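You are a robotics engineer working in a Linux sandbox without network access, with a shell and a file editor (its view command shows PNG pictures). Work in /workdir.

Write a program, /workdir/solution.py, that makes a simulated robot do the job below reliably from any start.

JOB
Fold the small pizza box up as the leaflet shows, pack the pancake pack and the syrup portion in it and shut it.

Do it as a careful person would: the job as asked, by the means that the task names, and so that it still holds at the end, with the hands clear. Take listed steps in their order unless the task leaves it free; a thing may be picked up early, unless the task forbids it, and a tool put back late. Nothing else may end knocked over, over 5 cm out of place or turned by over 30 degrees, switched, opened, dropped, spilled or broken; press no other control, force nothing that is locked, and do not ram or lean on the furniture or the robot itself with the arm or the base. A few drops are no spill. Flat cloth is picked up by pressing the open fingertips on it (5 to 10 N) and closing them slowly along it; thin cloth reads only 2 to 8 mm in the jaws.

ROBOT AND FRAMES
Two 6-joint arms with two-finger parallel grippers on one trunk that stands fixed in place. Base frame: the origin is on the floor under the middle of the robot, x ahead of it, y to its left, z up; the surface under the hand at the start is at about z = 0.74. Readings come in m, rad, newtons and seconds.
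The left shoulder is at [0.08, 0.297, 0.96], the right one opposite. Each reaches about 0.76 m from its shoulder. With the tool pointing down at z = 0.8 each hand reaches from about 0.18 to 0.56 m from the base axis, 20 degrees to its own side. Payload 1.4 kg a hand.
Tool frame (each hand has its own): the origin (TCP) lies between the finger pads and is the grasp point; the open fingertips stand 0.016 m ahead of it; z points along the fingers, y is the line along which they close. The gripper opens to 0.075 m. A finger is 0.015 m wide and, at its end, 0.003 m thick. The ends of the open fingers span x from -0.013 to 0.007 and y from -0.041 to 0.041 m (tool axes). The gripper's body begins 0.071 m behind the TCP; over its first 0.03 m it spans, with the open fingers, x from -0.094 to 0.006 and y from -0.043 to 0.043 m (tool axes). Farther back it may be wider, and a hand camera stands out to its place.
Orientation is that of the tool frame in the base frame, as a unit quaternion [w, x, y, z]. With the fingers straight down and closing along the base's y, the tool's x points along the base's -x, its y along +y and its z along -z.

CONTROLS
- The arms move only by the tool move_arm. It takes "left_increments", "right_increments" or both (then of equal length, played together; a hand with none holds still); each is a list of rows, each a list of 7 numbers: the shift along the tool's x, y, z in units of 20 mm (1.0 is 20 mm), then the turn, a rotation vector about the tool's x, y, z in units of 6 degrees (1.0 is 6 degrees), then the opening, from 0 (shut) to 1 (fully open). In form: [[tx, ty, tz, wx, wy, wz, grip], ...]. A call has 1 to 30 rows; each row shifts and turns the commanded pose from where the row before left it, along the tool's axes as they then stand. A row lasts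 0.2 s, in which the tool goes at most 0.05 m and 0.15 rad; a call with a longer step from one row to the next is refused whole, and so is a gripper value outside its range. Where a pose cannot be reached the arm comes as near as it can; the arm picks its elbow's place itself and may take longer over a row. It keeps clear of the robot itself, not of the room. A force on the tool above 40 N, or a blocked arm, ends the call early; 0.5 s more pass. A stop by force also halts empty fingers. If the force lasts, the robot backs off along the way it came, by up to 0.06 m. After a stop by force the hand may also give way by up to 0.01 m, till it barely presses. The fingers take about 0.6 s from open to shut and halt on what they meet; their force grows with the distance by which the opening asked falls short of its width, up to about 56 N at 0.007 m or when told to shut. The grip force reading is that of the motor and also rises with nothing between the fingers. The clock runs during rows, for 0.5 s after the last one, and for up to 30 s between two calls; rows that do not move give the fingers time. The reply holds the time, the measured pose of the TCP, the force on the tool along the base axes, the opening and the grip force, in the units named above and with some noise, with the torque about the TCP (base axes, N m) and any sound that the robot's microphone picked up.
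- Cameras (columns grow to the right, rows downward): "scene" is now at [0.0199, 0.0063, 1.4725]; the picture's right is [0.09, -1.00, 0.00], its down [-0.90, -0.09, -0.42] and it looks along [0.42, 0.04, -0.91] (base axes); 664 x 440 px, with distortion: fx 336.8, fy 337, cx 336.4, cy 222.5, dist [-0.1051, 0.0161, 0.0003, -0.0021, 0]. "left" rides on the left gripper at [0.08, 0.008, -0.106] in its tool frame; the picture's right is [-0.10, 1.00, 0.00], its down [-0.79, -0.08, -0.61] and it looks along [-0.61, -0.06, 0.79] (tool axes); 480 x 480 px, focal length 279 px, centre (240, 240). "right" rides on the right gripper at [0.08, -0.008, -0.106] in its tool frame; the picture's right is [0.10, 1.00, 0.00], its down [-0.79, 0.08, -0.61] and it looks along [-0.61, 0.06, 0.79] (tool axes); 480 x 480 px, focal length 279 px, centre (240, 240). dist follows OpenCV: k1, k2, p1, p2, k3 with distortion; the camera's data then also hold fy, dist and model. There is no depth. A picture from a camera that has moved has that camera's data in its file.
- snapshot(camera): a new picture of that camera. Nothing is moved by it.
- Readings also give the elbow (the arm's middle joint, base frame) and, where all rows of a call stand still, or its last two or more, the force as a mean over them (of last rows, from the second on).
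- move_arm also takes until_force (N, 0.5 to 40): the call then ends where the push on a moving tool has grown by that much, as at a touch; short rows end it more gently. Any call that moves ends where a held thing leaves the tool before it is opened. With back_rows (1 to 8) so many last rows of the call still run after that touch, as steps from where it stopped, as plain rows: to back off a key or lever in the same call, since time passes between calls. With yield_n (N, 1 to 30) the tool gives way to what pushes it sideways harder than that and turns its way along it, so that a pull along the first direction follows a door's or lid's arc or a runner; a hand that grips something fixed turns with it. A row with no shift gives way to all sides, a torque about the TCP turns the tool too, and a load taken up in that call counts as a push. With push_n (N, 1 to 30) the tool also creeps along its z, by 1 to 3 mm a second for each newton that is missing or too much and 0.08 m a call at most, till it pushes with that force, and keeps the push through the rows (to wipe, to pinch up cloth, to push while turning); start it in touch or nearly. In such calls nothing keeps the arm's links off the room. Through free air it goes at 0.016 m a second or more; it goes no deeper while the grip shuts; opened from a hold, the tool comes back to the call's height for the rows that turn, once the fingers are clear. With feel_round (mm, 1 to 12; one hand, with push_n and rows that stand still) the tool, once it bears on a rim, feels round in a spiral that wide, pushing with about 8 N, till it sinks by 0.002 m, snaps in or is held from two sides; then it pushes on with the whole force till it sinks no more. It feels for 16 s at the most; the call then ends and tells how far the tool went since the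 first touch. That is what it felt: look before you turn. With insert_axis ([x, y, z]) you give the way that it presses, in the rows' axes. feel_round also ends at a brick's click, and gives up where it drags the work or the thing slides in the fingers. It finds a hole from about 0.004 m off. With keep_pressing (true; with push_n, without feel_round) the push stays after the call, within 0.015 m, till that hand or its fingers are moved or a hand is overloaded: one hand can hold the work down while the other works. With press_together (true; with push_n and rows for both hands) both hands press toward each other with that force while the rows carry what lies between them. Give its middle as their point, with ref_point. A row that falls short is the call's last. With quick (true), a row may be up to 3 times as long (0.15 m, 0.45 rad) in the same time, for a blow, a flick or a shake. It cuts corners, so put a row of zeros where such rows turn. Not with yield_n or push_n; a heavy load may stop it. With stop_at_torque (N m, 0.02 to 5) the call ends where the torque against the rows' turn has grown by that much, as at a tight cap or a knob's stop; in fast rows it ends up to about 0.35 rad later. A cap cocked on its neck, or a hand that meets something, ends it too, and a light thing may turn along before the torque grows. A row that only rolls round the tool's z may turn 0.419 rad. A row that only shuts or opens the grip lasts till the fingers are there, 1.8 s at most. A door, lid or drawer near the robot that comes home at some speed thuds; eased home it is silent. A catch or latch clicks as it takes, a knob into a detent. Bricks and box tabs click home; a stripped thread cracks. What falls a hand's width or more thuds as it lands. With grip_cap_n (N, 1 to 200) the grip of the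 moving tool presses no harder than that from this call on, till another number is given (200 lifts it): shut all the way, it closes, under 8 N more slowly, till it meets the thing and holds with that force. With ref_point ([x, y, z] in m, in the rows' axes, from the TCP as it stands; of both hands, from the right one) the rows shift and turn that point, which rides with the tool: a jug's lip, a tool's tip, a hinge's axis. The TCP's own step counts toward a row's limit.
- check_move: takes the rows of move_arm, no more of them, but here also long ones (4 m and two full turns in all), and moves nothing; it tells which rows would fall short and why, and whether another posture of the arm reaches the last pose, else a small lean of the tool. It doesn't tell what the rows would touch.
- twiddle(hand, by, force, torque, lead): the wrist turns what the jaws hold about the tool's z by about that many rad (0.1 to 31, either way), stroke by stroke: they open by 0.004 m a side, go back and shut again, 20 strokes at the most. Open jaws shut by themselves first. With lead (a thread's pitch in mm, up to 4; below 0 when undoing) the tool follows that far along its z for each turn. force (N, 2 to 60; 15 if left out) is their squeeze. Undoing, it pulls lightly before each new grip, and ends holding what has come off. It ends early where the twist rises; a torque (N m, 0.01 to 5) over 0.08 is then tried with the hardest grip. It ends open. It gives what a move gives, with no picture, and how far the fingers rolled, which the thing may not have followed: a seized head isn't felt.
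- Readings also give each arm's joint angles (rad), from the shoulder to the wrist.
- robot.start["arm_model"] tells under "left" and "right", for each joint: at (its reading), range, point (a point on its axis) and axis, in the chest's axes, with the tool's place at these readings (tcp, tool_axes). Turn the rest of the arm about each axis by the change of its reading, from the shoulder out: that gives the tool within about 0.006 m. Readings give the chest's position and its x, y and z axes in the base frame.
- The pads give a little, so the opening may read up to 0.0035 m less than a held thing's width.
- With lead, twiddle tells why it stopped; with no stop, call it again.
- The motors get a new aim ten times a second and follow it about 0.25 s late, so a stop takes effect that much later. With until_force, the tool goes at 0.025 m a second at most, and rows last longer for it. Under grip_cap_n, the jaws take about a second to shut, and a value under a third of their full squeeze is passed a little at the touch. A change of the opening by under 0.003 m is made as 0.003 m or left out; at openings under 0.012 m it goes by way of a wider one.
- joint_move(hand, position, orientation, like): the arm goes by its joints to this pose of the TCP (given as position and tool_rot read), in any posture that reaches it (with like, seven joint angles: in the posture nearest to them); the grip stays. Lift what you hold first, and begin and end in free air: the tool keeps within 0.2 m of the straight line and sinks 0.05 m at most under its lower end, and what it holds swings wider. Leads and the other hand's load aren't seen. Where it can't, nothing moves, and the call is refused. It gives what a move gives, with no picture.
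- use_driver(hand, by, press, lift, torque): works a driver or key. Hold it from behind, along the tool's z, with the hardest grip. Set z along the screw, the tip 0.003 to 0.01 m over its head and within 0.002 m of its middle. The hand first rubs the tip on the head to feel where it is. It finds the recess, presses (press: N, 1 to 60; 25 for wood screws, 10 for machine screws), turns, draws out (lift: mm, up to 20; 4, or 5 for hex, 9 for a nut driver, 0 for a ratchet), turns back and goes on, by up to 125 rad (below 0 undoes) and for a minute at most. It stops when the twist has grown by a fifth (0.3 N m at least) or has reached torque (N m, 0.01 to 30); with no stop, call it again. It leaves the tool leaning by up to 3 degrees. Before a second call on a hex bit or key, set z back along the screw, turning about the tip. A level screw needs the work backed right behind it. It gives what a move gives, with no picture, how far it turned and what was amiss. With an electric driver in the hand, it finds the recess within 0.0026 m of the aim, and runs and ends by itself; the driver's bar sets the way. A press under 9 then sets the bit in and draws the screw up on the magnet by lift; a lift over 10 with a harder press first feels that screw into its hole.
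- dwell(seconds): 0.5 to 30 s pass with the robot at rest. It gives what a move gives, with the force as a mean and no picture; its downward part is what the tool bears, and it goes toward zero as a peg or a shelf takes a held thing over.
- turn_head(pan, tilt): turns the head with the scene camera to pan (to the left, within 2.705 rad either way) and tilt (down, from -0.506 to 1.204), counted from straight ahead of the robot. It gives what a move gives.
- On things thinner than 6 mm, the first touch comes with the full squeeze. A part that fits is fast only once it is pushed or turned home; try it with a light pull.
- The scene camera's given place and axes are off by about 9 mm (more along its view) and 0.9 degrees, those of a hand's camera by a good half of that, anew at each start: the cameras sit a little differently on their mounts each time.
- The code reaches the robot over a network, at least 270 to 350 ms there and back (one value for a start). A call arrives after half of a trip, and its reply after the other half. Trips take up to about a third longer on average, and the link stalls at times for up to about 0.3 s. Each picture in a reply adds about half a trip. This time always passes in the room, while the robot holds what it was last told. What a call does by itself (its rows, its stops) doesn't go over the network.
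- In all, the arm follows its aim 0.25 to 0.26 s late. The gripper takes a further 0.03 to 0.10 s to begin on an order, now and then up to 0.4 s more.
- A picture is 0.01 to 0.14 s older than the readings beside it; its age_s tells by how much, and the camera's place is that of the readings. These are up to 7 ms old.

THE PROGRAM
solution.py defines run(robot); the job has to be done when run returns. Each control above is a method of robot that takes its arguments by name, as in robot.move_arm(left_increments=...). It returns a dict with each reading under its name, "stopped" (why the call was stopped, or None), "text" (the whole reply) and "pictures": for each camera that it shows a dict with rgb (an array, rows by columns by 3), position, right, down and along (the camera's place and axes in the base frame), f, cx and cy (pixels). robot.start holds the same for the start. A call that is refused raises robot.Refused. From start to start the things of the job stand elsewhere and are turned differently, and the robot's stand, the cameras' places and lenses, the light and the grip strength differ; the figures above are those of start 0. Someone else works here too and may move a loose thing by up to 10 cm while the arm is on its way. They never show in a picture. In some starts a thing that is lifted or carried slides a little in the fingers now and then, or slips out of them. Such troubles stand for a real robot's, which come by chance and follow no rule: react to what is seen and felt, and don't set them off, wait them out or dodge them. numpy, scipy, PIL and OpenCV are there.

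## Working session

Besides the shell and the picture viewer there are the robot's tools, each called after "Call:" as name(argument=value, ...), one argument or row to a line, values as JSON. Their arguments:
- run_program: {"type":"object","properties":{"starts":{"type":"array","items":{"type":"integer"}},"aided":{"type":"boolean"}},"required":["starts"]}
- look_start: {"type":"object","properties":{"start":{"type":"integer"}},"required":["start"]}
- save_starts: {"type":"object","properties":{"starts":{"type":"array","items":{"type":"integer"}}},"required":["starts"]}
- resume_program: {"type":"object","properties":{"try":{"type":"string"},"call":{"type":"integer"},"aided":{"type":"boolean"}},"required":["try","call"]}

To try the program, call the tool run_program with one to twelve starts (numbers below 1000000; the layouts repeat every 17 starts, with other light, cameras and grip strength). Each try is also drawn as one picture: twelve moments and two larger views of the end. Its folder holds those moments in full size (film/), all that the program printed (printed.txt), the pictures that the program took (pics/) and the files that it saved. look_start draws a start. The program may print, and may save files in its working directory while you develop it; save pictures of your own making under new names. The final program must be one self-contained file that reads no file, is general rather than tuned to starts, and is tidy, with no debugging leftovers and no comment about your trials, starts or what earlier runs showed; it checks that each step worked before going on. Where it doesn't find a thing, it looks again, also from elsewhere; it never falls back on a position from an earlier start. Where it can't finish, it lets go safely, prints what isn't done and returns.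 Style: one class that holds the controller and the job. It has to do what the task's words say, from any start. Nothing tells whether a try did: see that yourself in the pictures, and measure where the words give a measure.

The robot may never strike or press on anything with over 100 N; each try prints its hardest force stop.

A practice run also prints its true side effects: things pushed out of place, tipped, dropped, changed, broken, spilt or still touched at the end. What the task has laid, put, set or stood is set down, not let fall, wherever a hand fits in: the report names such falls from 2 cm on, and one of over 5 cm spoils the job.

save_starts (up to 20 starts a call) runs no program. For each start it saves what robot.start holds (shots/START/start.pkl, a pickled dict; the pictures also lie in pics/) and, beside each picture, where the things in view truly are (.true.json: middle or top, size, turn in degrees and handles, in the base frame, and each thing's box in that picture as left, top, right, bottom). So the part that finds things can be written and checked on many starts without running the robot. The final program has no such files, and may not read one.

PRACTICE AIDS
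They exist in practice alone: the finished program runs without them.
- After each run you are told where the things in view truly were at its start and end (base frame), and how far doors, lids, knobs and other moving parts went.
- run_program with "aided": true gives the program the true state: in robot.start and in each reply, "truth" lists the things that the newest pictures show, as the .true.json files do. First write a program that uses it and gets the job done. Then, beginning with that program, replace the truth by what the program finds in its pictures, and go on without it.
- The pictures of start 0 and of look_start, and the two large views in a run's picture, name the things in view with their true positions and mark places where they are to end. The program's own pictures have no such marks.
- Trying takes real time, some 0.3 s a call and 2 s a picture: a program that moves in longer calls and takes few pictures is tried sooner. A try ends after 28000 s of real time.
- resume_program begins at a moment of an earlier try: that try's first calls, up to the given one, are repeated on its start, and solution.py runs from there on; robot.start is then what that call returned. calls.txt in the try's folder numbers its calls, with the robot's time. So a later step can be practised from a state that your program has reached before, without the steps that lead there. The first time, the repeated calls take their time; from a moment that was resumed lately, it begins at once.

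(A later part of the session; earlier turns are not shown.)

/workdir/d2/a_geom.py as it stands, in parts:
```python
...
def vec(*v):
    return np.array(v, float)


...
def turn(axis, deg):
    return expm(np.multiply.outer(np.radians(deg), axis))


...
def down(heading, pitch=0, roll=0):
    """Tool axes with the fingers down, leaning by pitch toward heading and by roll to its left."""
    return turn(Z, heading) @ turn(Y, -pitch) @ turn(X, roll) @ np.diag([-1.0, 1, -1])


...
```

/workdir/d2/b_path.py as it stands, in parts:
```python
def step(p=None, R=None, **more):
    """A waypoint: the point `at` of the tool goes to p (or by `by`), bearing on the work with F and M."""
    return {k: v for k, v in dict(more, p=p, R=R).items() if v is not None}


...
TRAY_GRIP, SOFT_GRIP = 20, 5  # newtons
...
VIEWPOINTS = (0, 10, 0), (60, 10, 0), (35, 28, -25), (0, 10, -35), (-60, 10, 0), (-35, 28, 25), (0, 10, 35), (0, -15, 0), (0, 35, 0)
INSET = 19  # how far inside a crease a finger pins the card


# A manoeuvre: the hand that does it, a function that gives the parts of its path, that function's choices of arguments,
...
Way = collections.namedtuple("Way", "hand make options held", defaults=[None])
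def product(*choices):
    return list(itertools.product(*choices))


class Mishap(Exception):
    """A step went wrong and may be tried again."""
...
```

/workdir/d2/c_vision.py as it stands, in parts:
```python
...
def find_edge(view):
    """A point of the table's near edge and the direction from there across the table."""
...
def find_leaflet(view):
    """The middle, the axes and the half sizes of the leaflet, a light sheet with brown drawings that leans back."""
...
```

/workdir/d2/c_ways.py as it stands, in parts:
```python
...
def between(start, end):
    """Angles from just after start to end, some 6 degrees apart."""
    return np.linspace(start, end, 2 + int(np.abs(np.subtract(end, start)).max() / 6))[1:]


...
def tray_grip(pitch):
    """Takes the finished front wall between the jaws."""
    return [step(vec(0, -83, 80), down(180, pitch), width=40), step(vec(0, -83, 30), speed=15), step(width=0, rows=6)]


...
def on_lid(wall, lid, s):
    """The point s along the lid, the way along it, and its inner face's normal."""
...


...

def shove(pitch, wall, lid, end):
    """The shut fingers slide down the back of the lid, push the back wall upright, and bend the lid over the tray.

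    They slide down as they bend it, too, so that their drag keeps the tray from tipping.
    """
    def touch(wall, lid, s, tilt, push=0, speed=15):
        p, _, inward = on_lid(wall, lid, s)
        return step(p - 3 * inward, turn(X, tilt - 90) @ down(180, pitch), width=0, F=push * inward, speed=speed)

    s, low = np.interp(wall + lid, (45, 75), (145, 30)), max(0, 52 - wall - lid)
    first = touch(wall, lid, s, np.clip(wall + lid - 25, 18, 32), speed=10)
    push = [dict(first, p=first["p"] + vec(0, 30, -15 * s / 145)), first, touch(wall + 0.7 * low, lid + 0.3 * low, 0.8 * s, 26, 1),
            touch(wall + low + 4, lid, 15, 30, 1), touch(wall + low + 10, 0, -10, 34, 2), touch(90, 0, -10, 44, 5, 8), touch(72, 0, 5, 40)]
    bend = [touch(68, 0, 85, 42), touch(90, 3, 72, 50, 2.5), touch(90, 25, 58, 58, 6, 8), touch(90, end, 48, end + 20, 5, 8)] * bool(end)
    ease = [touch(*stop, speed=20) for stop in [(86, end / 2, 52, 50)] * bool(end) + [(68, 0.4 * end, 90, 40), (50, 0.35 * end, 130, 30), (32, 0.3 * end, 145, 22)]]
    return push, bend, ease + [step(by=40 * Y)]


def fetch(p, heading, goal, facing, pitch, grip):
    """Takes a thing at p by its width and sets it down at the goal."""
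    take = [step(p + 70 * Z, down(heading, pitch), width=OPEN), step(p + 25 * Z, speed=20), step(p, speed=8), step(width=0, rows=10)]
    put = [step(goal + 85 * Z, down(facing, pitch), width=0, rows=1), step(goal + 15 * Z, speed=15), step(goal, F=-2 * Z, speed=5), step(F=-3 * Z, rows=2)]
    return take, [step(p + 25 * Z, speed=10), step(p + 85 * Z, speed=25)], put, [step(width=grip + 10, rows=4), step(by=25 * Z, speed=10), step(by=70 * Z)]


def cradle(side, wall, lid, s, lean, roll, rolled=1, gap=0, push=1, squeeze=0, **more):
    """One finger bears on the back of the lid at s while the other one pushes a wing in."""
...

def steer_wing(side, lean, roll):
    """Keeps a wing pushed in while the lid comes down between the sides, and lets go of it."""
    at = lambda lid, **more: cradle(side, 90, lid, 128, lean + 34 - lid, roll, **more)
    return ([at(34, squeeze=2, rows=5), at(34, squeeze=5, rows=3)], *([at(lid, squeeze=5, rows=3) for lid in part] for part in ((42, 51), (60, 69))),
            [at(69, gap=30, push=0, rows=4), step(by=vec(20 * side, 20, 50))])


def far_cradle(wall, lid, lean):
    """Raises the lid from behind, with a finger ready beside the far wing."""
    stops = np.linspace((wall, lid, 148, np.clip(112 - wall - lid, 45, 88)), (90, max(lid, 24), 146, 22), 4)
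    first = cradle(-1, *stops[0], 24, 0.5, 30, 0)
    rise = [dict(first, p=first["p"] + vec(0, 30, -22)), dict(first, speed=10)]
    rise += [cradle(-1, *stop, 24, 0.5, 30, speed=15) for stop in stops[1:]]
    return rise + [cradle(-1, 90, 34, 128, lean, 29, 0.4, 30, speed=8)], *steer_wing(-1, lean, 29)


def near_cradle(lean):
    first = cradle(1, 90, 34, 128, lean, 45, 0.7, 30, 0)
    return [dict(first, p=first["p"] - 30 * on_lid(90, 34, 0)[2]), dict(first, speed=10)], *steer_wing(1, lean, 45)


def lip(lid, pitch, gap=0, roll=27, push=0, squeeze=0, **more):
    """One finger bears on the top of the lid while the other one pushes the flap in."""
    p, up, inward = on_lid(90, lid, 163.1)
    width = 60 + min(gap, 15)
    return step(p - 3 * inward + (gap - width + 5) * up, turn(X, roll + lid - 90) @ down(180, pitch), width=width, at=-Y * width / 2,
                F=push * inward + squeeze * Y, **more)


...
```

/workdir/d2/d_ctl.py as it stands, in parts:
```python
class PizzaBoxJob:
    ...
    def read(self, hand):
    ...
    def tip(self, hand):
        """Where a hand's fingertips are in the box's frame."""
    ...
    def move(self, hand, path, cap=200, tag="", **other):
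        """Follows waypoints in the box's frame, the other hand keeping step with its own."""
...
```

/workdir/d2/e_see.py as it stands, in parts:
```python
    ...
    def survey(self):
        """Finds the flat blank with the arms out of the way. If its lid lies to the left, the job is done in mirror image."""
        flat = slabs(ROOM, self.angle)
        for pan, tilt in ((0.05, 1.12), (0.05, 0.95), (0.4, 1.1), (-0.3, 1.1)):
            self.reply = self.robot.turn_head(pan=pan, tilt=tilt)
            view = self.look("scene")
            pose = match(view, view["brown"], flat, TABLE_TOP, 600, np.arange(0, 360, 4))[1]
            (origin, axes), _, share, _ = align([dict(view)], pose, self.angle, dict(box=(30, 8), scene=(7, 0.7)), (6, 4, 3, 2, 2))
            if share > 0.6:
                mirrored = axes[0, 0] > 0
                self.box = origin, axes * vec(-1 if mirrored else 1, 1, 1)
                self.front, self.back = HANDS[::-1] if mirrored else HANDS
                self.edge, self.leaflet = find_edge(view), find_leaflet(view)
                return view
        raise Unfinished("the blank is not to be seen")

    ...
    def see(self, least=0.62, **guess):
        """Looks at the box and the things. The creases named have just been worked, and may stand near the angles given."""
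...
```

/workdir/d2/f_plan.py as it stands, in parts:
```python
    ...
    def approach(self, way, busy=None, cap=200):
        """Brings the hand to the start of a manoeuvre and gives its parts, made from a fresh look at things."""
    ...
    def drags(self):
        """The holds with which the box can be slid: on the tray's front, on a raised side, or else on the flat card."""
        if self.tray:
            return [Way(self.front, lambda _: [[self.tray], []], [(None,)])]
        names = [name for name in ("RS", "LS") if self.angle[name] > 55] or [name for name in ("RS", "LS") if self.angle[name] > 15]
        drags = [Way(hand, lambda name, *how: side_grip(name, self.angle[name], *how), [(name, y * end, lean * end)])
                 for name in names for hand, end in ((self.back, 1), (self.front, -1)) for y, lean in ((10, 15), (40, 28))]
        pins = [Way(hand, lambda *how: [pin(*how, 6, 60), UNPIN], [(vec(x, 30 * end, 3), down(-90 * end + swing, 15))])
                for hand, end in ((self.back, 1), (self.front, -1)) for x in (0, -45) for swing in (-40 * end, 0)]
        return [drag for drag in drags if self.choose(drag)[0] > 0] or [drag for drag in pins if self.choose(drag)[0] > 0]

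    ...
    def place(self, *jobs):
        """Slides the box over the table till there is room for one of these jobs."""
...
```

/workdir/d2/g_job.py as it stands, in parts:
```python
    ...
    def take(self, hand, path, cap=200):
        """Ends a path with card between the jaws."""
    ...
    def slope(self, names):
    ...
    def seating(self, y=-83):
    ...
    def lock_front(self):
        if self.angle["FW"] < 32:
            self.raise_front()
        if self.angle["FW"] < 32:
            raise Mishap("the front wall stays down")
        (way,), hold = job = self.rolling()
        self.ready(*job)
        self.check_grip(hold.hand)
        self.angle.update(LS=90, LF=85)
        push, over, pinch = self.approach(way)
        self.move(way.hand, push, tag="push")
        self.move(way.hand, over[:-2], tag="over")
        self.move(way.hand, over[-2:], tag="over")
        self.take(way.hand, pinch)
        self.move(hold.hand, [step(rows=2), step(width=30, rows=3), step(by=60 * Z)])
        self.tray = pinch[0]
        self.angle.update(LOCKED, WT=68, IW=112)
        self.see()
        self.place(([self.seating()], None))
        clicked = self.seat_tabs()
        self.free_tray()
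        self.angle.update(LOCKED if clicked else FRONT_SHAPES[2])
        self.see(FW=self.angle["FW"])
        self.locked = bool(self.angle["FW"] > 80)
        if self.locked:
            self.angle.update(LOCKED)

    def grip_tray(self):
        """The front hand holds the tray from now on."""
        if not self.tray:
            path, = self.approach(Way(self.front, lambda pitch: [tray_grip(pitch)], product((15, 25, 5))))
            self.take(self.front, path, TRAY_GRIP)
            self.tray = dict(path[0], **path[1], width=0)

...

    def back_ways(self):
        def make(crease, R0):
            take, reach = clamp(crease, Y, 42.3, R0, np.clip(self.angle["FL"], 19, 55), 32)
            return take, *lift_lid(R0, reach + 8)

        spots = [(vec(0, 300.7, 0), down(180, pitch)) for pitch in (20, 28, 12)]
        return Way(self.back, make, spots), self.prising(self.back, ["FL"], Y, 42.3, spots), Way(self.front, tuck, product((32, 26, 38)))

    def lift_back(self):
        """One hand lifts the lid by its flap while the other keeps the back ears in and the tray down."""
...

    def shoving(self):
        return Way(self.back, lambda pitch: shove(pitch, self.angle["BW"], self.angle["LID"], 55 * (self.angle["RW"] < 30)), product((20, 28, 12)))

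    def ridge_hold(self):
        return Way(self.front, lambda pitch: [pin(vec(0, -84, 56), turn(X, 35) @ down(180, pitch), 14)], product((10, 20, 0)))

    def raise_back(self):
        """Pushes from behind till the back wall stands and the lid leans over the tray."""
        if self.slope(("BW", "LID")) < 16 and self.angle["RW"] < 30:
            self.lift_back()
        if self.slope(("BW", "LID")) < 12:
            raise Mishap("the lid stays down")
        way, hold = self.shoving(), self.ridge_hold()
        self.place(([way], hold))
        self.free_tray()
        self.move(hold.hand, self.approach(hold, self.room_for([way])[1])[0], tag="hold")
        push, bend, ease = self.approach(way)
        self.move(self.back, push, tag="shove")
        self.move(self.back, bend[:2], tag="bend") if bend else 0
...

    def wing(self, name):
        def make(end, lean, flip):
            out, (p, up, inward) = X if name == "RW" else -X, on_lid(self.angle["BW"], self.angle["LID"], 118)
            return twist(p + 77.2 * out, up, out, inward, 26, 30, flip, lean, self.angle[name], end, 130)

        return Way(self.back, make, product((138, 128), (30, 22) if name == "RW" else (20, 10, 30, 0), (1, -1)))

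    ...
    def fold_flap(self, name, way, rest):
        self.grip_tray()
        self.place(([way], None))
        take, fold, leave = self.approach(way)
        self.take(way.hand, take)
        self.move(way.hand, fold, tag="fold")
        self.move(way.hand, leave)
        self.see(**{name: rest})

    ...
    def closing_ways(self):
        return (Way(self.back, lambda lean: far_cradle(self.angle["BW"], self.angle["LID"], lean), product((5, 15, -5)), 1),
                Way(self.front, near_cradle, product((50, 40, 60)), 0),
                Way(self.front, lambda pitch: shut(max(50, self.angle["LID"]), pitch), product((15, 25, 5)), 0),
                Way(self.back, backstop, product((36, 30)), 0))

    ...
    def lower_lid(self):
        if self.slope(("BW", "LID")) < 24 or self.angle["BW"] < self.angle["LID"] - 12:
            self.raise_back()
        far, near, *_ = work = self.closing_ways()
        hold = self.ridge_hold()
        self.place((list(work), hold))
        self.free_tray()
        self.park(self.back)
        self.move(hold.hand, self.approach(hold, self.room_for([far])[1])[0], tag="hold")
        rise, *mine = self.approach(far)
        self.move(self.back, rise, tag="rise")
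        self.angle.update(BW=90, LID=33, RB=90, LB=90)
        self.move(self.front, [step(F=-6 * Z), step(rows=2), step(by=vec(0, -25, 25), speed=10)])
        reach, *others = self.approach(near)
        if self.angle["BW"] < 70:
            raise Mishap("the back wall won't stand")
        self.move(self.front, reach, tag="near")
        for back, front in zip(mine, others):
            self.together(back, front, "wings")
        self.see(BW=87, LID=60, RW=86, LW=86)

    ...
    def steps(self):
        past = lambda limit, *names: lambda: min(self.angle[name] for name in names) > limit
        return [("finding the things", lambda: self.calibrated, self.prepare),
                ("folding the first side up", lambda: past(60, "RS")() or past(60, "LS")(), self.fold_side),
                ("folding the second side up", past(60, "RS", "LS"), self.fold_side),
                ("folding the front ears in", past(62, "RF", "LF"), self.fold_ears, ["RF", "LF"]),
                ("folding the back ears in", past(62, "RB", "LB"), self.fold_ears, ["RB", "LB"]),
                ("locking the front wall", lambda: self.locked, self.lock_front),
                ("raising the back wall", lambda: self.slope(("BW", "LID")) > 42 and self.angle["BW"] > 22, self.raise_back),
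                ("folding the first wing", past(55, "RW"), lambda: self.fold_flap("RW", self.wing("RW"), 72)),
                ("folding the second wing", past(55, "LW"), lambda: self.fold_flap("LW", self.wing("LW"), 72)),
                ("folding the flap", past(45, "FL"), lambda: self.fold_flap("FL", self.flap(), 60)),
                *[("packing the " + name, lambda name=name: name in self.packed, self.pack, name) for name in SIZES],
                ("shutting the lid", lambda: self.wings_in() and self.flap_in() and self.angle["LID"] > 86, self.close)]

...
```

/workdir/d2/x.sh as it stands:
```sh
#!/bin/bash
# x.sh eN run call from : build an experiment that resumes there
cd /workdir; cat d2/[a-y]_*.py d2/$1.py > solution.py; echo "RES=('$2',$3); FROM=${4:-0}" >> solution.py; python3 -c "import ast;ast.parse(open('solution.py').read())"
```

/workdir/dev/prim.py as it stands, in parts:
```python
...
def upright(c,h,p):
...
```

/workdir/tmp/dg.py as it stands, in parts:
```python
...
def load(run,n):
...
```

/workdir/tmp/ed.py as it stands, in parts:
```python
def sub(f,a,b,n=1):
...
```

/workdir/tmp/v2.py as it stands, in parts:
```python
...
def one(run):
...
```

Call:
resume_program(
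  try="115_start5",
  call=363,
  aided=true,
)

```text
start 5: the program ran to its end; ended at 1358 s after 156 calls; force stops 0; side effects: none; picture: runs/116_start5/film.png
truly, at the start (base frame, m): small pizza box middle [0.366, 0.021, 0.741], turned 175.0 degrees; pancake pack middle [0.358, 0.383, 0.751], turned 145.0 degrees; small pizza box inside top [0.366, 0.019, 0.743], turned 175.0 degrees; syrup portion middle [0.565, -0.322, 0.749], turned 81.0 degrees; small pizza box right front ear middle [0.27, 0.142, 0.741], turned to -0.0 degrees (shut 90.0, open 0.0); small pizza box back wall middle [0.356, -0.091, 0.741], turned to -0.0 degrees (shut 90.0, open 0.0); small pizza box front wall middle [0.376, 0.133, 0.741], turned to -0.0 degrees (shut 90.0, open 0.0); small pizza box right back ear middle [0.25, -0.081, 0.741], turned to 0.0 degrees (shut 90.0, open 0.0); small pizza box wall top middle [0.379, 0.161, 0.741], turned to -0.0 degrees (shut 90.0, open 0.0); small pizza box inner wall middle [0.381, 0.19, 0.741], turned to -0.0 degrees (shut 90.0, open 0.0); small pizza box lid middle [0.347, -0.198, 0.741], turned to 0.0 degrees (shut 90.0, open 0.0); small pizza box right lid wing middle [0.25, -0.192, 0.741], turned to 0.0 degrees (shut 90.0, open 0.0); small pizza box right side middle [0.26, 0.03, 0.741], turned to -0.0 degrees (shut 90.0, open 0.0); small pizza box left back ear middle [0.463, -0.1, 0.741], turned to 0.0 degrees (shut 90.0, open 0.0); small pizza box left lid wing middle [0.443, -0.209, 0.741], turned to 0.0 degrees (shut 90.0, open 0.0); small pizza box left front ear middle [0.483, 0.124, 0.741], turned to -0.0 degrees (shut 90.0, open 0.0)
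truly, at the end (base frame, m): small pizza box middle [0.54, 0.279, 0.741], turned 150.0 degrees; pancake pack middle [0.563, 0.255, 0.754], turned 56.0 degrees; small pizza box inside top [0.54, 0.278, 0.743], turned 150.0 degrees; syrup portion middle [0.5, 0.286, 0.752], turned 46.0 degrees; small pizza box right lid wing middle [0.393, 0.201, 0.86], turned to 58.3 degrees (shut 90.0, open 0.0); small pizza box right side middle [0.47, 0.321, 0.767], turned to 88.9 degrees (shut 90.0, open 0.0); small pizza box right back ear middle [0.451, 0.233, 0.768], turned to 85.1 degrees (shut 90.0, open 0.0); small pizza box inner wall middle [0.581, 0.348, 0.768], turned to 94.2 degrees (shut 90.0, open 0.0); small pizza box back wall middle [0.487, 0.188, 0.758], turned to 41.4 degrees (shut 90.0, open 0.0); small pizza box left back ear middle [0.544, 0.179, 0.768], turned to 86.7 degrees (shut 90.0, open 0.0); small pizza box left side middle [0.611, 0.238, 0.767], turned to 88.8 degrees (shut 90.0, open 0.0)
truly, parts that move: small pizza box right front ear turns from 90 (shut) to 0 (open) degrees: -0 at the start, -2.9 to 114.1 on the way, 89.6 at the end; small pizza box back wall turns from 90 (shut) to 0 (open) degrees: -0 at the start, -0.6 to 90.5 on the way, 41.4 at the end; small pizza box front wall turns from 90 (shut) to 0 (open) degrees: -0 at the start, -1.6 to 90.5 on the way, 89.5 at the end; small pizza box right back ear turns from 90 (shut) to 0 (open) degrees: 0 at the start, -2.9 to 142.3 on the way, 85.1 at the end; small pizza box wall top turns from 90 (shut) to 0 (open) degrees: -0 at the start, -0.3 to 87.4 on the way, 85 at the end; small pizza box inner wall turns from 90 (shut) to 0 (open) degrees: -0 at the start, -0 to 114 on the way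, 94.2 at the end; small pizza box lid turns from 90 (shut) to 0 (open) degrees: 0 at the start, -1.2 to 59.1 on the way, 25.6 at the end; small pizza box right lid wing turns from 90 (shut) to 0 (open) degrees: 0 at the start, -0.4 to 116.7 on the way, 58.3 at the end
packing the syrup portion: the syrup portion is not in the jaws
shutting the lid: the lid has caught
shutting the lid: the lid has caught
shutting the lid: the lid has caught
shutting the lid: the lid has caught
shutting the lid: there is no room
```

```bash
cd /workdir; grep -vE "^travel" runs/116_start5/out.txt | sed -E 's/RS8[0-9] LS8[0-9] RF[89][0-9] LF[89][0-9] //; s/FW(89|90) WT8[0-9] IW9[0-9] //' | cut -c1-210 | head -60
```

```text
   see[368] box[401 -17] y-170 RB85 LB86 BW29 LID25 RW70 LW64 FL53 sh0.98 
  # == packing the pancake pack 368
  # found pan [-25 -397 0] sT0.83 sB0.10 err3
  # place -124 -> 20 cost 2 [ 0  3 -3]
   see[373] box[401 -17] y-170 RB85 LB86 BW29 LID25 RW70 LW64 FL53 sh0.97 ERR RS+5
drag[374] r[76 12 33] e[-3 2 1] F[-1 0 -3] w2/59 | box[406 -16] y-170 RS92 LS89 RF90 LF90 RB88 LB86 BW30 LID24 RW70 LW64 FL53  
slide[375] r[72 12 32] e[-7 2 0] F[0 -1 -2] w2/60 | box[413 57] y166 RS92 LS89 RF90 LF90 RB88 LB86 BW30 LID24 RW70 LW64 FL53  
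   see[378] box[413 57] y166 RS92 LS89 RF90 LF90 RB88 LB86 BW30 LID24 RW70 LW64 FL53 sh0.99 ERR RB-5
   see[382] box[413 57] y166 RS92 LS89 RF90 LF90 RB88 LB86 BW30 LID24 RW70 LW64 FL52 sh1.00 ERR RB-5
take[383] l[135 -300 5] e[0 2 -1] F[0 0 0] w52/7 | box[413 57] y166 RS92 LS89 RF90 LF90 RB88 LB86 BW30 LID24 RW70 LW64 FL52  
carry[384] l[136 -300 87] e[1 2 -4] F[0 -1 2] w52/7 | box[413 57] y166 RS92 LS89 RF90 LF90 RB88 LB86 BW30 LID24 RW70 LW64 FL52  
   see[387] box[413 57] y166 RS92 LS89 RF90 LF90 RB88 LB86 BW30 LID24 RW70 LW64 FL52 sh1.00 ERR RB-5 pan351
carry[388] l[-25 8 6] e[3 2 -3] F[-2 1 -3] w52/7 | box[413 57] y166 RS92 LS89 RF90 LF90 RB88 LB86 BW30 LID24 RW70 LW64 FL52  
leave[389] l[-27 7 99] e[1 1 -5] F[1 0 1] w62/0 | box[413 57] y166 RS92 LS89 RF90 LF90 RB88 LB86 BW30 LID24 RW70 LW64 FL52  
   see[391] box[413 57] y166 RS92 LS89 RF90 LF90 RB88 LB86 BW30 LID24 RW70 LW64 FL52 sh0.96 ERR RB-5
  # inbox pan [-28 7 0] sT0.24 sB0.57 lT0.15 lB0.80 err2
  # == packing the syrup portion 391
   see[393] box[413 57] y166 RS92 LS89 RF90 LF90 RB88 LB86 BW30 LID24 RW70 LW64 FL52 sh1.00 ERR RB-5
  # found syr [-241 333 0] sT0.82 sB0.23 lT0.14 lB0.35 err2
   see[397] box[413 57] y166 RS92 LS89 RF90 LF90 RB88 LB86 BW30 LID24 RW70 LW64 FL52 sh1.00 ERR RB-5
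take[398] r[-241 336 6] e[0 3 0] F[-1 1 0] | box[413 57] y166 RS92 LS89 RF90 LF90 RB88 LB86 BW30 LID24 RW70 LW64 FL52  
  # MISHAP the syrup portion is not in the jaws
  tight {'r syrup portion': -7}
   see[401] box[413 57] y166 RS92 LS89 RF90 LF90 RB88 LB86 BW30 LID24 RW70 LW64 FL52 sh1.00 
  # found syr [-176 337 0] sT0.88 sB0.23 err2
   see[405] box[413 57] y166 RS92 LS89 RF90 LF90 RB88 LB86 BW30 LID24 RW70 LW64 FL52 sh1.00 ERR RB-5
take[406] r[-177 339 5] e[0 2 -1] F[0 1 0] w47/7 | box[413 57] y166 RS92 LS89 RF90 LF90 RB88 LB86 BW30 LID24 RW70 LW64 FL52  
carry[407] r[-176 339 86] e[1 2 -5] F[4 1 0] w47/7 | box[413 57] y166 RS92 LS89 RF90 LF90 RB88 LB86 BW30 LID24 RW70 LW64 FL52  
   see[410] box[413 57] y166 RS92 LS89 RF90 LF90 RB88 LB86 BW30 LID24 RW70 LW64 FL52 sh1.00 ERR RB-5 syr394
carry[411] r[38 10 7] e[0 4 -2] F[-2 -5 -3] w47/6 | box[413 57] y166 RS92 LS89 RF90 LF90 RB88 LB86 BW30 LID24 RW70 LW64 FL52  
leave[412] r[39 11 101] e[1 5 -3] F[-1 -1 1] w58/0 | box[413 57] y166 RS92 LS89 RF90 LF90 RB88 LB86 BW30 LID24 RW70 LW64 FL52  
   see[414] box[413 57] y166 RS92 LS89 RF90 LF90 RB88 LB86 BW30 LID24 RW70 LW64 FL52 sh0.98 ERR RB-5
  # inbox syr [42 8 0] sT0.24 sB0.43 rT0.22 rB0.77 err1
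  # == shutting the lid 414
   see[418] box[413 57] y166 RS92 LS89 RF90 LF90 RB88 LB86 BW30 LID24 RW70 LW64 FL52 sh1.00 ERR RB-5
hold[419] l[0 -89 50] e[0 -5 -6] F[0 0 -11] | box[413 57] y166 RS92 LS89 RF90 LF90 RB88 LB86 BW30 LID24 RW70 LW64 FL52  
   see[423] box[413 57] y166 RS92 LS89 RF90 LF90 RB88 LB86 BW30 LID24 RW70 LW64 FL52 sh0.99 ERR RB-5
rise[424] r[-45 11 161] e[-1 -1 4] F[1 1 -1] w75/0 | box[413 57] y166 RS91 LS89 RF90 LF90 RB89 LB89 BW82 LID45 RW70 LW64 FL52  
   see[429] box[412 57] y166 RS91 LS89 RF90 LF90 RB89 LB89 BW82 LID44 RW70 LW64 FL52 sh0.97 ERR BW+5 d[-1 4] y0.1
near[430] l[71 3 148] e[0 1 -2] F[1 -1 0] w75/0 | box[412 57] y166 RS91 LS89 RF90 LF90 RB89 LB89 BW82 LID44 RW70 LW64 FL52  
wings[431] r[-45 2 160] e[-9 -2 8] F[8 1 -2] w68/2 r[-2 3 0] l[66 1 147] e[11 -4 -5] F[-8 1 -1] w47/2 | box[416 61] y167 RS92 LS89 RF90 LF90 RB89 LB89 BW83 LID47 RW78 LW75 FL52  
wings[432] r[-40 -28 135] e[-4 -7 11] F[8 2 -1] w68/2 r[-3 2 1] l[55 -17 126] e[0 4 3] F[-3 -1 0] w47/1 | box[432 81] y166 RS92 LS89 RF90 LF90 RB89 LB89 BW83 LID46 RW84 LW116 FL52  
wings[433] r[-50 -40 127] e[-14 -3 40] F[9 -5 -8] w69/7 r[-7 2 1] l[42 -21 117] e[-13 17 31] F[-15 2 -19] w49/14 r[1 5 -4] | box[447 93] y165 RS92 LS89 RF90 LF90 RB89 LB89 BW83 LID47 RW88 LW120 FL52  
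  # MISHAP the lid has caught
   see[438] box[426 124] y154 RS91 LS89 RF90 LF90 RB88 LB89 BW80 LID25 RW70 LW66 FL52 sh0.92 ERR  MOVED72
hold[442] l[-1 -88 51] e[-1 -4 -5] F[-1 0 -13] | box[426 124] y154 RS91 LS89 RF90 LF90 RB88 LB87 BW40 LID25 RW70 LW66 FL52  
rise[447] r[-43 12 161] e[0 0 4] F[1 -1 -1] w74/0 | box[426 123] y154 RS91 LS89 RF90 LF90 RB89 LB89 BW83 LID45 RW70 LW66 FL52  
   see[452] box[426 124] y154 RS91 LS89 RF90 LF90 RB89 LB89 BW82 LID45 RW70 LW66 FL52 sh0.98 ERR  d[0 3] y-0.3
near[453] l[70 3 150] e[-1 1 0] F[1 0 -1] w75/0 | box[426 124] y154 RS91 LS89 RF90 LF90 RB89 LB89 BW82 LID45 RW70 LW66 FL52  
wings[454] r[-47 2 161] e[-11 -3 10] F[8 0 -1] w69/2 r[-2 3 -1] l[64 3 149] e[8 -1 -3] F[-4 -2 -3] w47/2 | box[434 127] y157 RS92 LS89 RF90 LF90 RB89 LB89 BW82 LID47 RW78 LW70 FL52  
wings[455] r[-50 -31 149] e[-14 -10 26] F[3 -3 -2] w69/1 r[-5 4 0] l[58 -19 124] e[2 2 0] F[-6 -1 -4] w47/2 | box[453 153] y155 RS92 LS89 RF90 LF90 RB89 LB89 BW82 LID47 RW81 LW94 FL52  
  # MISHAP the lid has caught
   see[461] box[458 200] y147 RS92 LS89 RF90 LF90 RB88 LB87 BW40 LID25 RW70 LW66 FL53 sh0.88 ERR  MOVED85
   see[464] box[458 200] y147 RS92 LS89 RF90 LF90 RB88 LB87 BW40 LID25 RW70 LW66 FL53 sh0.99 ERR FL+5
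hold[465] l[0 -87 52] e[0 -3 -4] F[-1 0 -13] | box[458 200] y147 RS92 LS89 RF90 LF90 RB88 LB87 BW40 LID25 RW70 LW66 FL53  
rise[470] r[-40 13 161] e[3 1 4] F[0 1 -2] w75/0 | box[458 199] y147 RS91 LS89 RF90 LF90 RB89 LB89 BW83 LID47 RW69 LW66 FL52  
  # route 0 20
near[476] l[70 3 151] e[-1 1 1] F[1 0 0] w75/0 | box[458 199] y147 RS91 LS89 RF90 LF90 RB89 LB89 BW83 LID46 RW67 LW66 FL52  
wings[477] r[-47 1 160] e[-10 -3 8] F[7 0 -1] w68/2 l[60 1 151] e[5 -3 -1] F[-7 0 -1] w47/2 | box[472 205] y151 RS92 LS89 RF90 LF90 RB89 LB89 BW83 LID46 RW76 LW66 FL52  
wings[478] r[2 -15 122] e[38 6 -1] F[-3 -5 -1] w68/0 r[1 -2 4] l[34 -31 139] e[-21 -10 15] F[-1 0 -1] w47/0 r[-3 4 0] | box[509 256] y140 RS92 LS89 RF90 LF90 RB89 LB89 BW84 LID46 RW70 LW66 FL52  
```

```bash
cd /workdir; ls shots | tr '\n' ' '; python3 - <<'EOF'
import cv2,numpy as np,pickle
ims=[]
for r in ('115_start0','115_start1'):
    L=pickle.load(open(f'/workdir/runs/{r}/log.pkl','rb')); l=[l for l in L if l.get('cam')=='scene'][0]; ims.append(l['pic']['rgb'][...,::-1])
cv2.imwrite('/workdir/tmp/a.png',np.hstack(ims))
EOF
```

```text
0 1 10 11 12 13 14 15 16 2 3 4 5 6 7 8 9 
```

View /workdir/tmp/a.png

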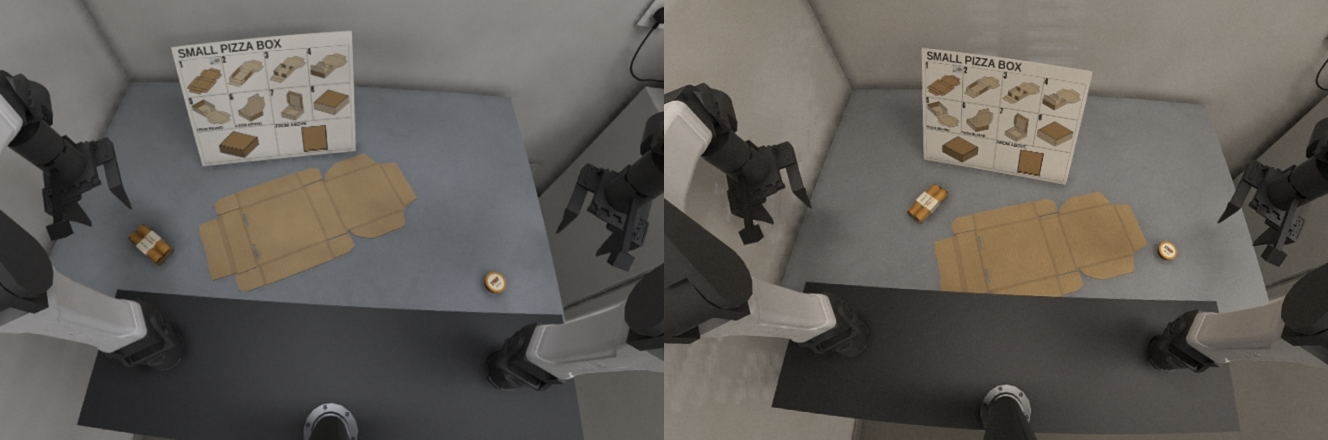

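```bash
cd /workdir; f(){ sed -E 's/RS[0-9]+ LS[0-9]+ RF[0-9]+ LF[0-9]+ //; s/FW[0-9]+ WT[0-9]+ IW[0-9]+ //' | cut -c1-170; }; for r in 111_start3 115_start5; do echo "-- $r"; awk '/shove\[/{p=1} p' runs/$r/out.txt | grep -E "^(shove|bend|fold|rise|wings|shut|lip|press|near)|place|choose|==|tight" | f | head -42; done
```

```text
-- 111_start3
shove[371] r[-4 85 52] e[-4 -4 10] F[0 -6 0] | box[513 75] y161 RB90 LB90 BW90 FL10  
bend[372] r[-1 66 95] e[-1 37 -6] F[-2 -11 -3] r[7 -1 -1] | box[514 78] y161 t15 z0.763 RB90 LB90 BW90 FL10  
  # == folding the first wing 377
  tight {'l reach': -18}
  tight {'l reach': -18}
  # place 0 -> 20 cost 3 [1 5 2]
fold[413] r[80 201 124] e[0 -4 1] F[1 0 -1] w2/52 | box[544 135] y163 RB86 LB85 BW34 LID4 RW83 FL10  
  # == folding the second wing 417
fold[425] r[-81 201 129] e[-1 -2 6] F[3 2 -1] w2/52 | box[544 135] y163 RB86 LB85 BW34 LID3 RW69 LW84 FL-4  
  # == folding the flap 429
  # place -27 -> 20 cost 1 [ 0 -1  1]
fold[439] r[1 272 130] e[1 5 -1] F[2 1 0] w2/52 | box[545 108] y171 RB86 LB84 BW36 RW69 LW70 FL73  
  # == packing the pancake pack 443
  # place -383 -> 20 cost 2 [-4 -1 -2]
  # == packing the syrup portion 457
  # == shutting the lid 468
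  tight {'r reach': -21, 'r joints': -18}
  tight {'r reach': -21, 'r joints': -18}
shove[483] r[-5 83 51] e[-5 -6 9] F[0 -6 -2] r[-3 1 0] | box[467 91] y158 RB90 LB90 BW90 RW69 LW70 FL58  
bend[484] r[3 63 104] e[3 14 -14] F[1 -3 0] r[3 -1 0] | box[467 91] y158 RB90 LB90 BW90 LID21 RW69 LW70 FL58  
rise[497] r[-47 10 156] e[2 -2 -1] F[0 0 -1] w75/0 | box[467 91] y158 RB86 LB90 BW90 LID33 RW69 LW70 FL57  
near[503] l[70 5 155] e[-1 3 5] F[-1 0 0] w75/0 | box[467 91] y158 RB90 LB90 BW90 LID33 RW69 LW70 FL57  
wings[504] r[-43 3 155] e[-1 -1 3] F[5 0 -1] w68/2 l[54 -1 151] e[-1 -5 -1] F[-3 0 2] w47/1 | box[469 97] y157 RB90 LB90 BW90 LID37 RW112 LW88 FL57  
wings[505] r[-40 -42 94] e[3 -4 7] F[5 -1 -2] w68/2 l[56 -40 86] e[1 -3 0] F[-3 -1 0] w47/1 | box[465 100] y158 RB90 LB90 BW90 LID72 RW114 LW91 FL57  
wings[506] r[-62 -19 126] e[3 -1 -9] F[-1 -1 0] w75/0 l[85 -20 126] e[0 1 -2] F[1 1 2] w75/0 | box[462 100] y157 RB90 LB90 BW90 LID67 RW87 LW87 FL57  
press[514] l[36 -85 1] e[36 -7 -55] F[1 0 -4] r[-3 -9 0] | box[462 100] y157 RB90 LB90 BW90 LID77 RW87 LW87 FL62  
lip[526] l[-2 -55 124] e[-2 2 8] F[-1 1 -1] w75/0 | box[454 79] y158 RB90 LB90 BW84 LID65 RW87 LW87 FL58  
shut[527] r[1 88 29] e[1 -5 1] F[0 -3 1] w75/0 l[1 -42 60] e[1 7 1] F[1 4 -1] w60/1 | box[455 84] y158 RB90 LB90 BW89 LID84 RW88 LW87 FL112  
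shut[528] r[0 91 28] e[0 -2 0] F[0 -1 0] w75/0 l[2 -54 60] e[2 5 -1] F[1 0 -1] w75/0 | box[457 93] y158 RB90 LB90 BW89 LID89 RW88 LW87 FL91  
shut[529] r[1 134 83] e[1 1 -5] F[0 1 0] w75/0 l[0 -56 108] e[0 3 -3] F[-1 1 1] w75/0 | box[457 93] y158 RB90 LB90 BW89 LID89 RW88 LW87 FL91  
press[537] l[1 -77 50] e[1 1 -6] F[0 0 -20] | box[457 93] y158 RB90 LB90 BW89 LID91 RW88 LW88 FL87  
-- 115_start5
shove[311] r[-2 111 50] e[-2 4 -4] F[1 -1 0] | box[379 -38] y174 t1 z0.742 RB88 LB88 BW65 FL11  
bend[312] r[2 83 128] e[2 -3 4] F[-2 -2 0] | box[379 -38] y174 t1 z0.743 RB90 LB90 BW89 LID5 FL7  
bend[313] r[3 37 85] e[3 -12 3] F[-1 -2 -3] r[-3 0 1] | box[379 -38] y174 RB90 LB90 BW90 LID59 FL7  
  # == folding the first wing 318
  # place -36 -> 20 cost 1 [ 1  2 -1]
fold[335] r[80 156 151] e[-1 2 -1] F[2 1 -1] w2/60 | box[401 13] y166 RB85 LB87 BW38 LID27 RW83 FL7  
  # == folding the second wing 339
fold[346] r[-82 159 151] e[1 1 1] F[-2 0 1] w2/60 | box[401 13] y166 RB85 LB87 BW38 LID26 RW70 LW78 FL6  
  # == folding the flap 350
  # place -58 -> 20 cost 2 [ 0 -1  3]
fold[359] r[0 216 182] e[0 3 1] F[0 -1 0] w2/60 | box[401 -18] y-170 RB85 LB86 BW36 LID25 RW70 LW64 FL65  
  # == packing the pancake pack 363
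    places = [(TABLE_TOP, 700)] + [(self.box, 110, True)] * self.locked
```

```bash
cd /workdir; cp -r d2 d2_bak16; cat > tmp/e1.py <<'EOF'
exec(open('tmp/ed.py').read())
sub('e_see.py','self.edge, self.leaflet = find_edge(view), find_leaflet(view)','self.edge, self.leaflet = self.edge or find_edge(view), find_leaflet(view)')
between('c_ways.py','def shove(','def fetch(','''def shove(pitch, wall, lid):
    """The shut fingers slide down the back of the lid and push the back wall upright."""
    def touch(wall, lid, s, tilt, push=0, speed=15):
        p, _, inward = on_lid(wall, lid, s)
        return step(p - 3 * inward, turn(X, tilt - 90) @ down(180, pitch), width=0, F=push * inward, speed=speed)

    s, low = np.interp(wall + lid, (45, 75), (145, 30)), max(0, 52 - wall - lid)
    first = touch(wall, lid, s, np.clip(wall + lid - 25, 18, 32), speed=10)
    push = [dict(first, p=first["p"] + vec(0, 30, -15 * s / 145)), first, touch(wall + 0.7 * low, lid + 0.3 * low, 0.8 * s, 26, 1),
            touch(wall + low + 4, lid, 15, 30, 1), touch(wall + low + 10, 0, -10, 34, 2), touch(90, 0, -10, 44, 5, 8)]
    ease = [touch(*stop, speed=20) for stop in ((72, 0, 5, 40), (68, 0, 90, 40), (50, 0, 130, 30), (32, 0, 145, 22))]
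    return push, ease + [step(by=40 * Y)]


''')
between('c_ways.py','def steer_wing(','def lip(','''def steer_wing(side, lean, roll):
    """Keeps a wing pushed in while the lid comes down between the sides, and lets go of it."""
    at = lambda lid, **more: cradle(side, 90, lid, 128, lean + AJAR - lid, roll, **more)
    return ([at(AJAR, squeeze=2, rows=5), at(AJAR, squeeze=5, rows=3)],
            *([at(lid, squeeze=5, rows=3) for lid in part] for part in ((33, 42, 51), (60, 69))),
            [at(69, gap=30, push=0, rows=4), step(by=vec(20 * side, 20, 50))])


def far_cradle(wall, lid, lean):
    """Raises the lid from behind, with a finger ready beside the far wing."""
    stops = np.linspace((wall, lid, 148, np.clip(112 - wall - lid, 45, 88)), (90, AJAR - 8, 146, 30), 4)
    first = cradle(-1, *stops[0], 24, 0.5, 30, 0)
    rise = [dict(first, p=first["p"] + vec(0, 30, -22)), dict(first, speed=10)]
    rise += [cradle(-1, *stop, 24, 0.5, 30, speed=15) for stop in stops[1:]]
    return rise + [cradle(-1, 90, AJAR, 128, lean, 29, 0.4, 30, speed=8)], *steer_wing(-1, lean, 29)


def near_cradle(lean):
    first = cradle(1, 90, AJAR, 128, lean, 45, 0.7, 30, 0)
    return [dict(first, p=first["p"] - 30 * on_lid(90, AJAR, 0)[2]), dict(first, speed=10)], *steer_wing(1, lean, 45)


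''')
sub('b_path.py','INSET = 19  # how far inside a crease a finger pins the card\n','INSET = 19  # how far inside a crease a finger pins the card\nAJAR = 24  # how far the lid may lean over the tray with its wings still clear of the sides\n')
between('g_job.py','    def grip_tray(','    def back_ways(','''    def tray_hold(self):
        """The front hand's grip on the front wall: the one that it has, else a new one."""
        if self.tray:
            return Way(self.front, lambda _: [[self.tray], []], [(None,)])
        return Way(self.front, lambda pitch: [tray_grip(pitch)], product((15, 25, 5)))

    def grip_tray(self, work):
        """The front hand holds the tray from now on, where there is room for the other hand's work."""
        if not self.tray:
            path, = self.approach(self.tray_hold())
            self.take(self.front, path, TRAY_GRIP)
            self.tray = dict(path[0], **path[1], width=0)
        self.place((work, self.tray_hold()))

    def free_tray(self):
        if self.tray:
            self.tray = None
            self.move(self.front, [step(width=40, rows=3), step(by=(66 - self.tip(self.front)[2]) * Z), step(by=vec(0, -25, 25))])

''')
between('g_job.py','    def shoving(','    def wing(','''    def shoving(self):
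        return Way(self.back, lambda pitch: shove(pitch, self.angle["BW"], self.angle["LID"]), product((20, 28, 12)))

    def raise_back(self):
        """Pushes the back wall upright, so that the lid stays well off the table."""
        if self.slope(("BW", "LID")) < 16 and self.angle["RW"] < 30:
            self.lift_back()
        if self.slope(("BW", "LID")) < 12:
            raise Mishap("the lid stays down")
        way = self.shoving()
        self.grip_tray([way])
        push, ease = self.approach(way)
        self.move(self.front, [step(F=-6 * Z)])
        self.move(self.back, push, tag="shove")
        self.move(self.back, ease)
        self.see(BW=40, LID=self.angle["LID"])

''')
sub('g_job.py','''        self.grip_tray()
        self.place(([way], None))
''','''        self.grip_tray([way])
''')
between('g_job.py','''        far, near, *_ = work = self.closing_ways()''','''        reach, *others = self.approach(near)''','''        far, near, *_ = work = self.closing_ways()
        self.grip_tray(list(work))
        rise, *mine = self.approach(far)
        self.move(self.front, [step(F=-6 * Z)])
        self.move(self.back, rise, tag="rise")
        self.free_tray()
        self.angle.update(RB=88, LB=88)
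        self.see(BW=85, LID=AJAR + 5)
''')
sub('g_job.py','if self.angle["BW"] < 70:\n            raise Mishap("the back wall won','if self.angle["BW"] < 65:\n            raise Mishap("the back wall won')
sub('g_job.py','product((5, 15, -5)), 1)','product((15, 25, 5)), 1)')
sub('g_job.py','near_cradle, product((50, 40, 60)), 0)','near_cradle, product((50, 60, 40)), 0)')
sub('g_job.py','lambda: self.slope(("BW", "LID")) > 42 and self.angle["BW"] > 22','lambda: self.slope(("BW", "LID")) > 32 and self.angle["BW"] > 28')
sub('g_job.py','self.place(([self.seating()], None))','self.place(([self.seating()], self.tray_hold()))')
sub('f_plan.py','return [Way(self.front, lambda _: [[self.tray], []], [(None,)])]','return [self.tray_hold()]')
sub('g_job.py','self.tray = dict(path[0], **path[1], width=0)','self.tray = dict(path[0], **path[1], width=0)')
EOF
python3 tmp/e1.py; d2/x.sh e2 116_start5 414 12; grep -vE "^travel" runs/115_start6/out.txt | cut -c1-170 | head -12; OMP_NUM_THREADS=1 python3 tmp/ov.py 115_start6:50 | tail -3; cat tmp/ov.py | head -30
```

```text
  # == finding the things 2
  # found pan [270 -238 0] sT0.66 
  # found syr [-81 432 0] sT0.74 
gauge [-10 4 0] chi2 0.7 17
  # == folding the first side up 42
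  # place 3 -> 20 cost 1 [-1 -1  0]
   see[47] box[505 110] y149  sh0.11 ERR lost
  # MISHAP the box is not as expected
  # place 2 -> 20 cost 1 [-1 -1  0]
   see[55] box[505 110] y149  sh0.11 ERR lost
  # MISHAP the box is not as expected
  # place 2 -> 20 cost 1 [-1 -1  0]
115_start6:50 q0.96 {} misfit ['0.00', '0.01'] true ['0.00', '0.01'] share true 0.98
# overlay: python3 tmp/ov.py run:n ... ; red = fit, green = truth
import sys; args=sys.argv[1:]; sys.argv=sys.argv[:1]
exec(open('/workdir/tmp/v2.py').read().split("if __name__")[0])
rows=[]
for a in args:
    run,n=a.split(':'); ls=min(sees(run),key=lambda ls:abs(ls[-1]['n']-int(n)))
    j,views,r=test(ls); t=offline(15); vars(t).update(ls[-1]['memo']); tb=t.mapped(*t.truebox()); tiles=[]
    print(a,'q%.2f'%r['sh'],{k:int(v) for k,v in r['e'].items() if abs(v)>5},'misfit',['%.2f'%misfit(v,j.box,j.angle) for v in views],'true',['%.2f'%misfit(v,tb,r['A']) for v in views],'share true %.2f'%align([dict(v) for v in views],tb,r['A'],dict(box=(2,.5),scene=(0.7, 0.07), left=(1.5, 0.4), right=(1.5, 0.4)),(3,2))[2])
    for v in views:
        im=(np.clip(v['rgb'][...,::-1]/255.,0,1)**.7*255).astype(np.uint8); im[v['hidden']>0]//=2
        S=2 if v['name']=='scene' else 1; im=cv2.resize(im,None,fx=S,fy=S)
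        for box,ang,col in ((tb,r['A'],(0,255,0)),(j.box,j.angle,(0,0,255))):
            for p in project(v,rim(placements(ang,box))[0])[::1+(S==2)]: 
                if abs(p).max()<3000: cv2.circle(im,tuple(np.int32(p*S+S/2)),1,col,-1)
        if S==2:
            c=np.int32(2*project(v,tb[0]+tb[1]@vec(0,60,40))); c=np.clip(c,240,(1328-240,880-240)); im=im[c[1]-240:c[1]+240,c[0]-240:c[0]+240]
        tiles.append(im)
    rows.append(np.hstack(tiles+[np.zeros_like(tiles[0])]*(3-len(tiles))))
cv2.imwrite('/workdir/tmp/a.png',np.vstack(rows))
```

Call:
resume_program(
  try="116_start5",
  call=414,
  aided=true,
)

```text
start 5: the program ran to its end; ended at 1460 s after 151 calls; force stops 0; side effects: none; picture: runs/117_start5/film.png
truly, at the start (base frame, m): small pizza box middle [0.366, 0.021, 0.741], turned 175.0 degrees; pancake pack middle [0.358, 0.383, 0.751], turned 145.0 degrees; small pizza box inside top [0.366, 0.019, 0.743], turned 175.0 degrees; syrup portion middle [0.565, -0.322, 0.749], turned 81.0 degrees; small pizza box right front ear middle [0.27, 0.142, 0.741], turned to -0.0 degrees (shut 90.0, open 0.0); small pizza box back wall middle [0.356, -0.091, 0.741], turned to -0.0 degrees (shut 90.0, open 0.0); small pizza box front wall middle [0.376, 0.133, 0.741], turned to -0.0 degrees (shut 90.0, open 0.0); small pizza box right back ear middle [0.25, -0.081, 0.741], turned to 0.0 degrees (shut 90.0, open 0.0); small pizza box wall top middle [0.379, 0.161, 0.741], turned to -0.0 degrees (shut 90.0, open 0.0); small pizza box inner wall middle [0.381, 0.19, 0.741], turned to -0.0 degrees (shut 90.0, open 0.0); small pizza box lid middle [0.347, -0.198, 0.741], turned to 0.0 degrees (shut 90.0, open 0.0); small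 pizza box right lid wing middle [0.25, -0.192, 0.741], turned to 0.0 degrees (shut 90.0, open 0.0); small pizza box right side middle [0.26, 0.03, 0.741], turned to -0.0 degrees (shut 90.0, open 0.0); small pizza box left back ear middle [0.463, -0.1, 0.741], turned to 0.0 degrees (shut 90.0, open 0.0); small pizza box left lid wing middle [0.443, -0.209, 0.741], turned to 0.0 degrees (shut 90.0, open 0.0); small pizza box left front ear middle [0.483, 0.124, 0.741], turned to -0.0 degrees (shut 90.0, open 0.0)
truly, at the end (base frame, m): small pizza box middle [0.449, 0.236, 0.741], turned 171.0 degrees; pancake pack middle [0.482, 0.229, 0.754], turned 81.0 degrees; small pizza box inside top [0.448, 0.235, 0.743], turned 171.0 degrees; syrup portion middle [0.408, 0.24, 0.752], turned 73.0 degrees; small pizza box wall top middle [0.461, 0.319, 0.793], turned to 79.1 degrees (shut 90.0, open 0.0); small pizza box right side middle [0.368, 0.248, 0.767], turned to 90.7 degrees (shut 90.0, open 0.0); small pizza box front wall middle [0.462, 0.322, 0.767], turned to 89.6 degrees (shut 90.0, open 0.0); small pizza box inner wall middle [0.461, 0.315, 0.769], turned to 100.0 degrees (shut 90.0, open 0.0); small pizza box left side middle [0.53, 0.224, 0.767], turned to 88.7 degrees (shut 90.0, open 0.0)
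truly, parts that move: small pizza box right front ear turns from 90 (shut) to 0 (open) degrees: -0 at the start, -0 to 89.6 on the way, 89.6 at the end; small pizza box back wall turns from 90 (shut) to 0 (open) degrees: -0 at the start, -0 to 89.6 on the way, 43.1 at the end; small pizza box front wall turns from 90 (shut) to 0 (open) degrees: -0 at the start, -0 to 90 on the way, 89.6 at the end; small pizza box right back ear turns from 90 (shut) to 0 (open) degrees: 0 at the start, 0 to 89.6 on the way, 87.3 at the end; small pizza box wall top turns from 90 (shut) to 0 (open) degrees: -0 at the start, -0 to 86.7 on the way, 79.1 at the end; small pizza box inner wall turns from 90 (shut) to 0 (open) degrees: -0 at the start, -0 to 100.3 on the way, 100 at the end; small pizza box lid turns from 90 (shut) to 0 (open) degrees: 0 at the start, 0 to 51.1 on the way, 26.2 at the end; small pizza box right lid wing turns from 90 (shut) to 0 (open) degrees: 0 at the start, 0 to 139.5 on the way, 78.2 at the end
shutting the lid: the lid has caught
shutting the lid: the lid has caught
shutting the lid: the lid has caught
shutting the lid: the lid has caught
shutting the lid: the lid has caught
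```

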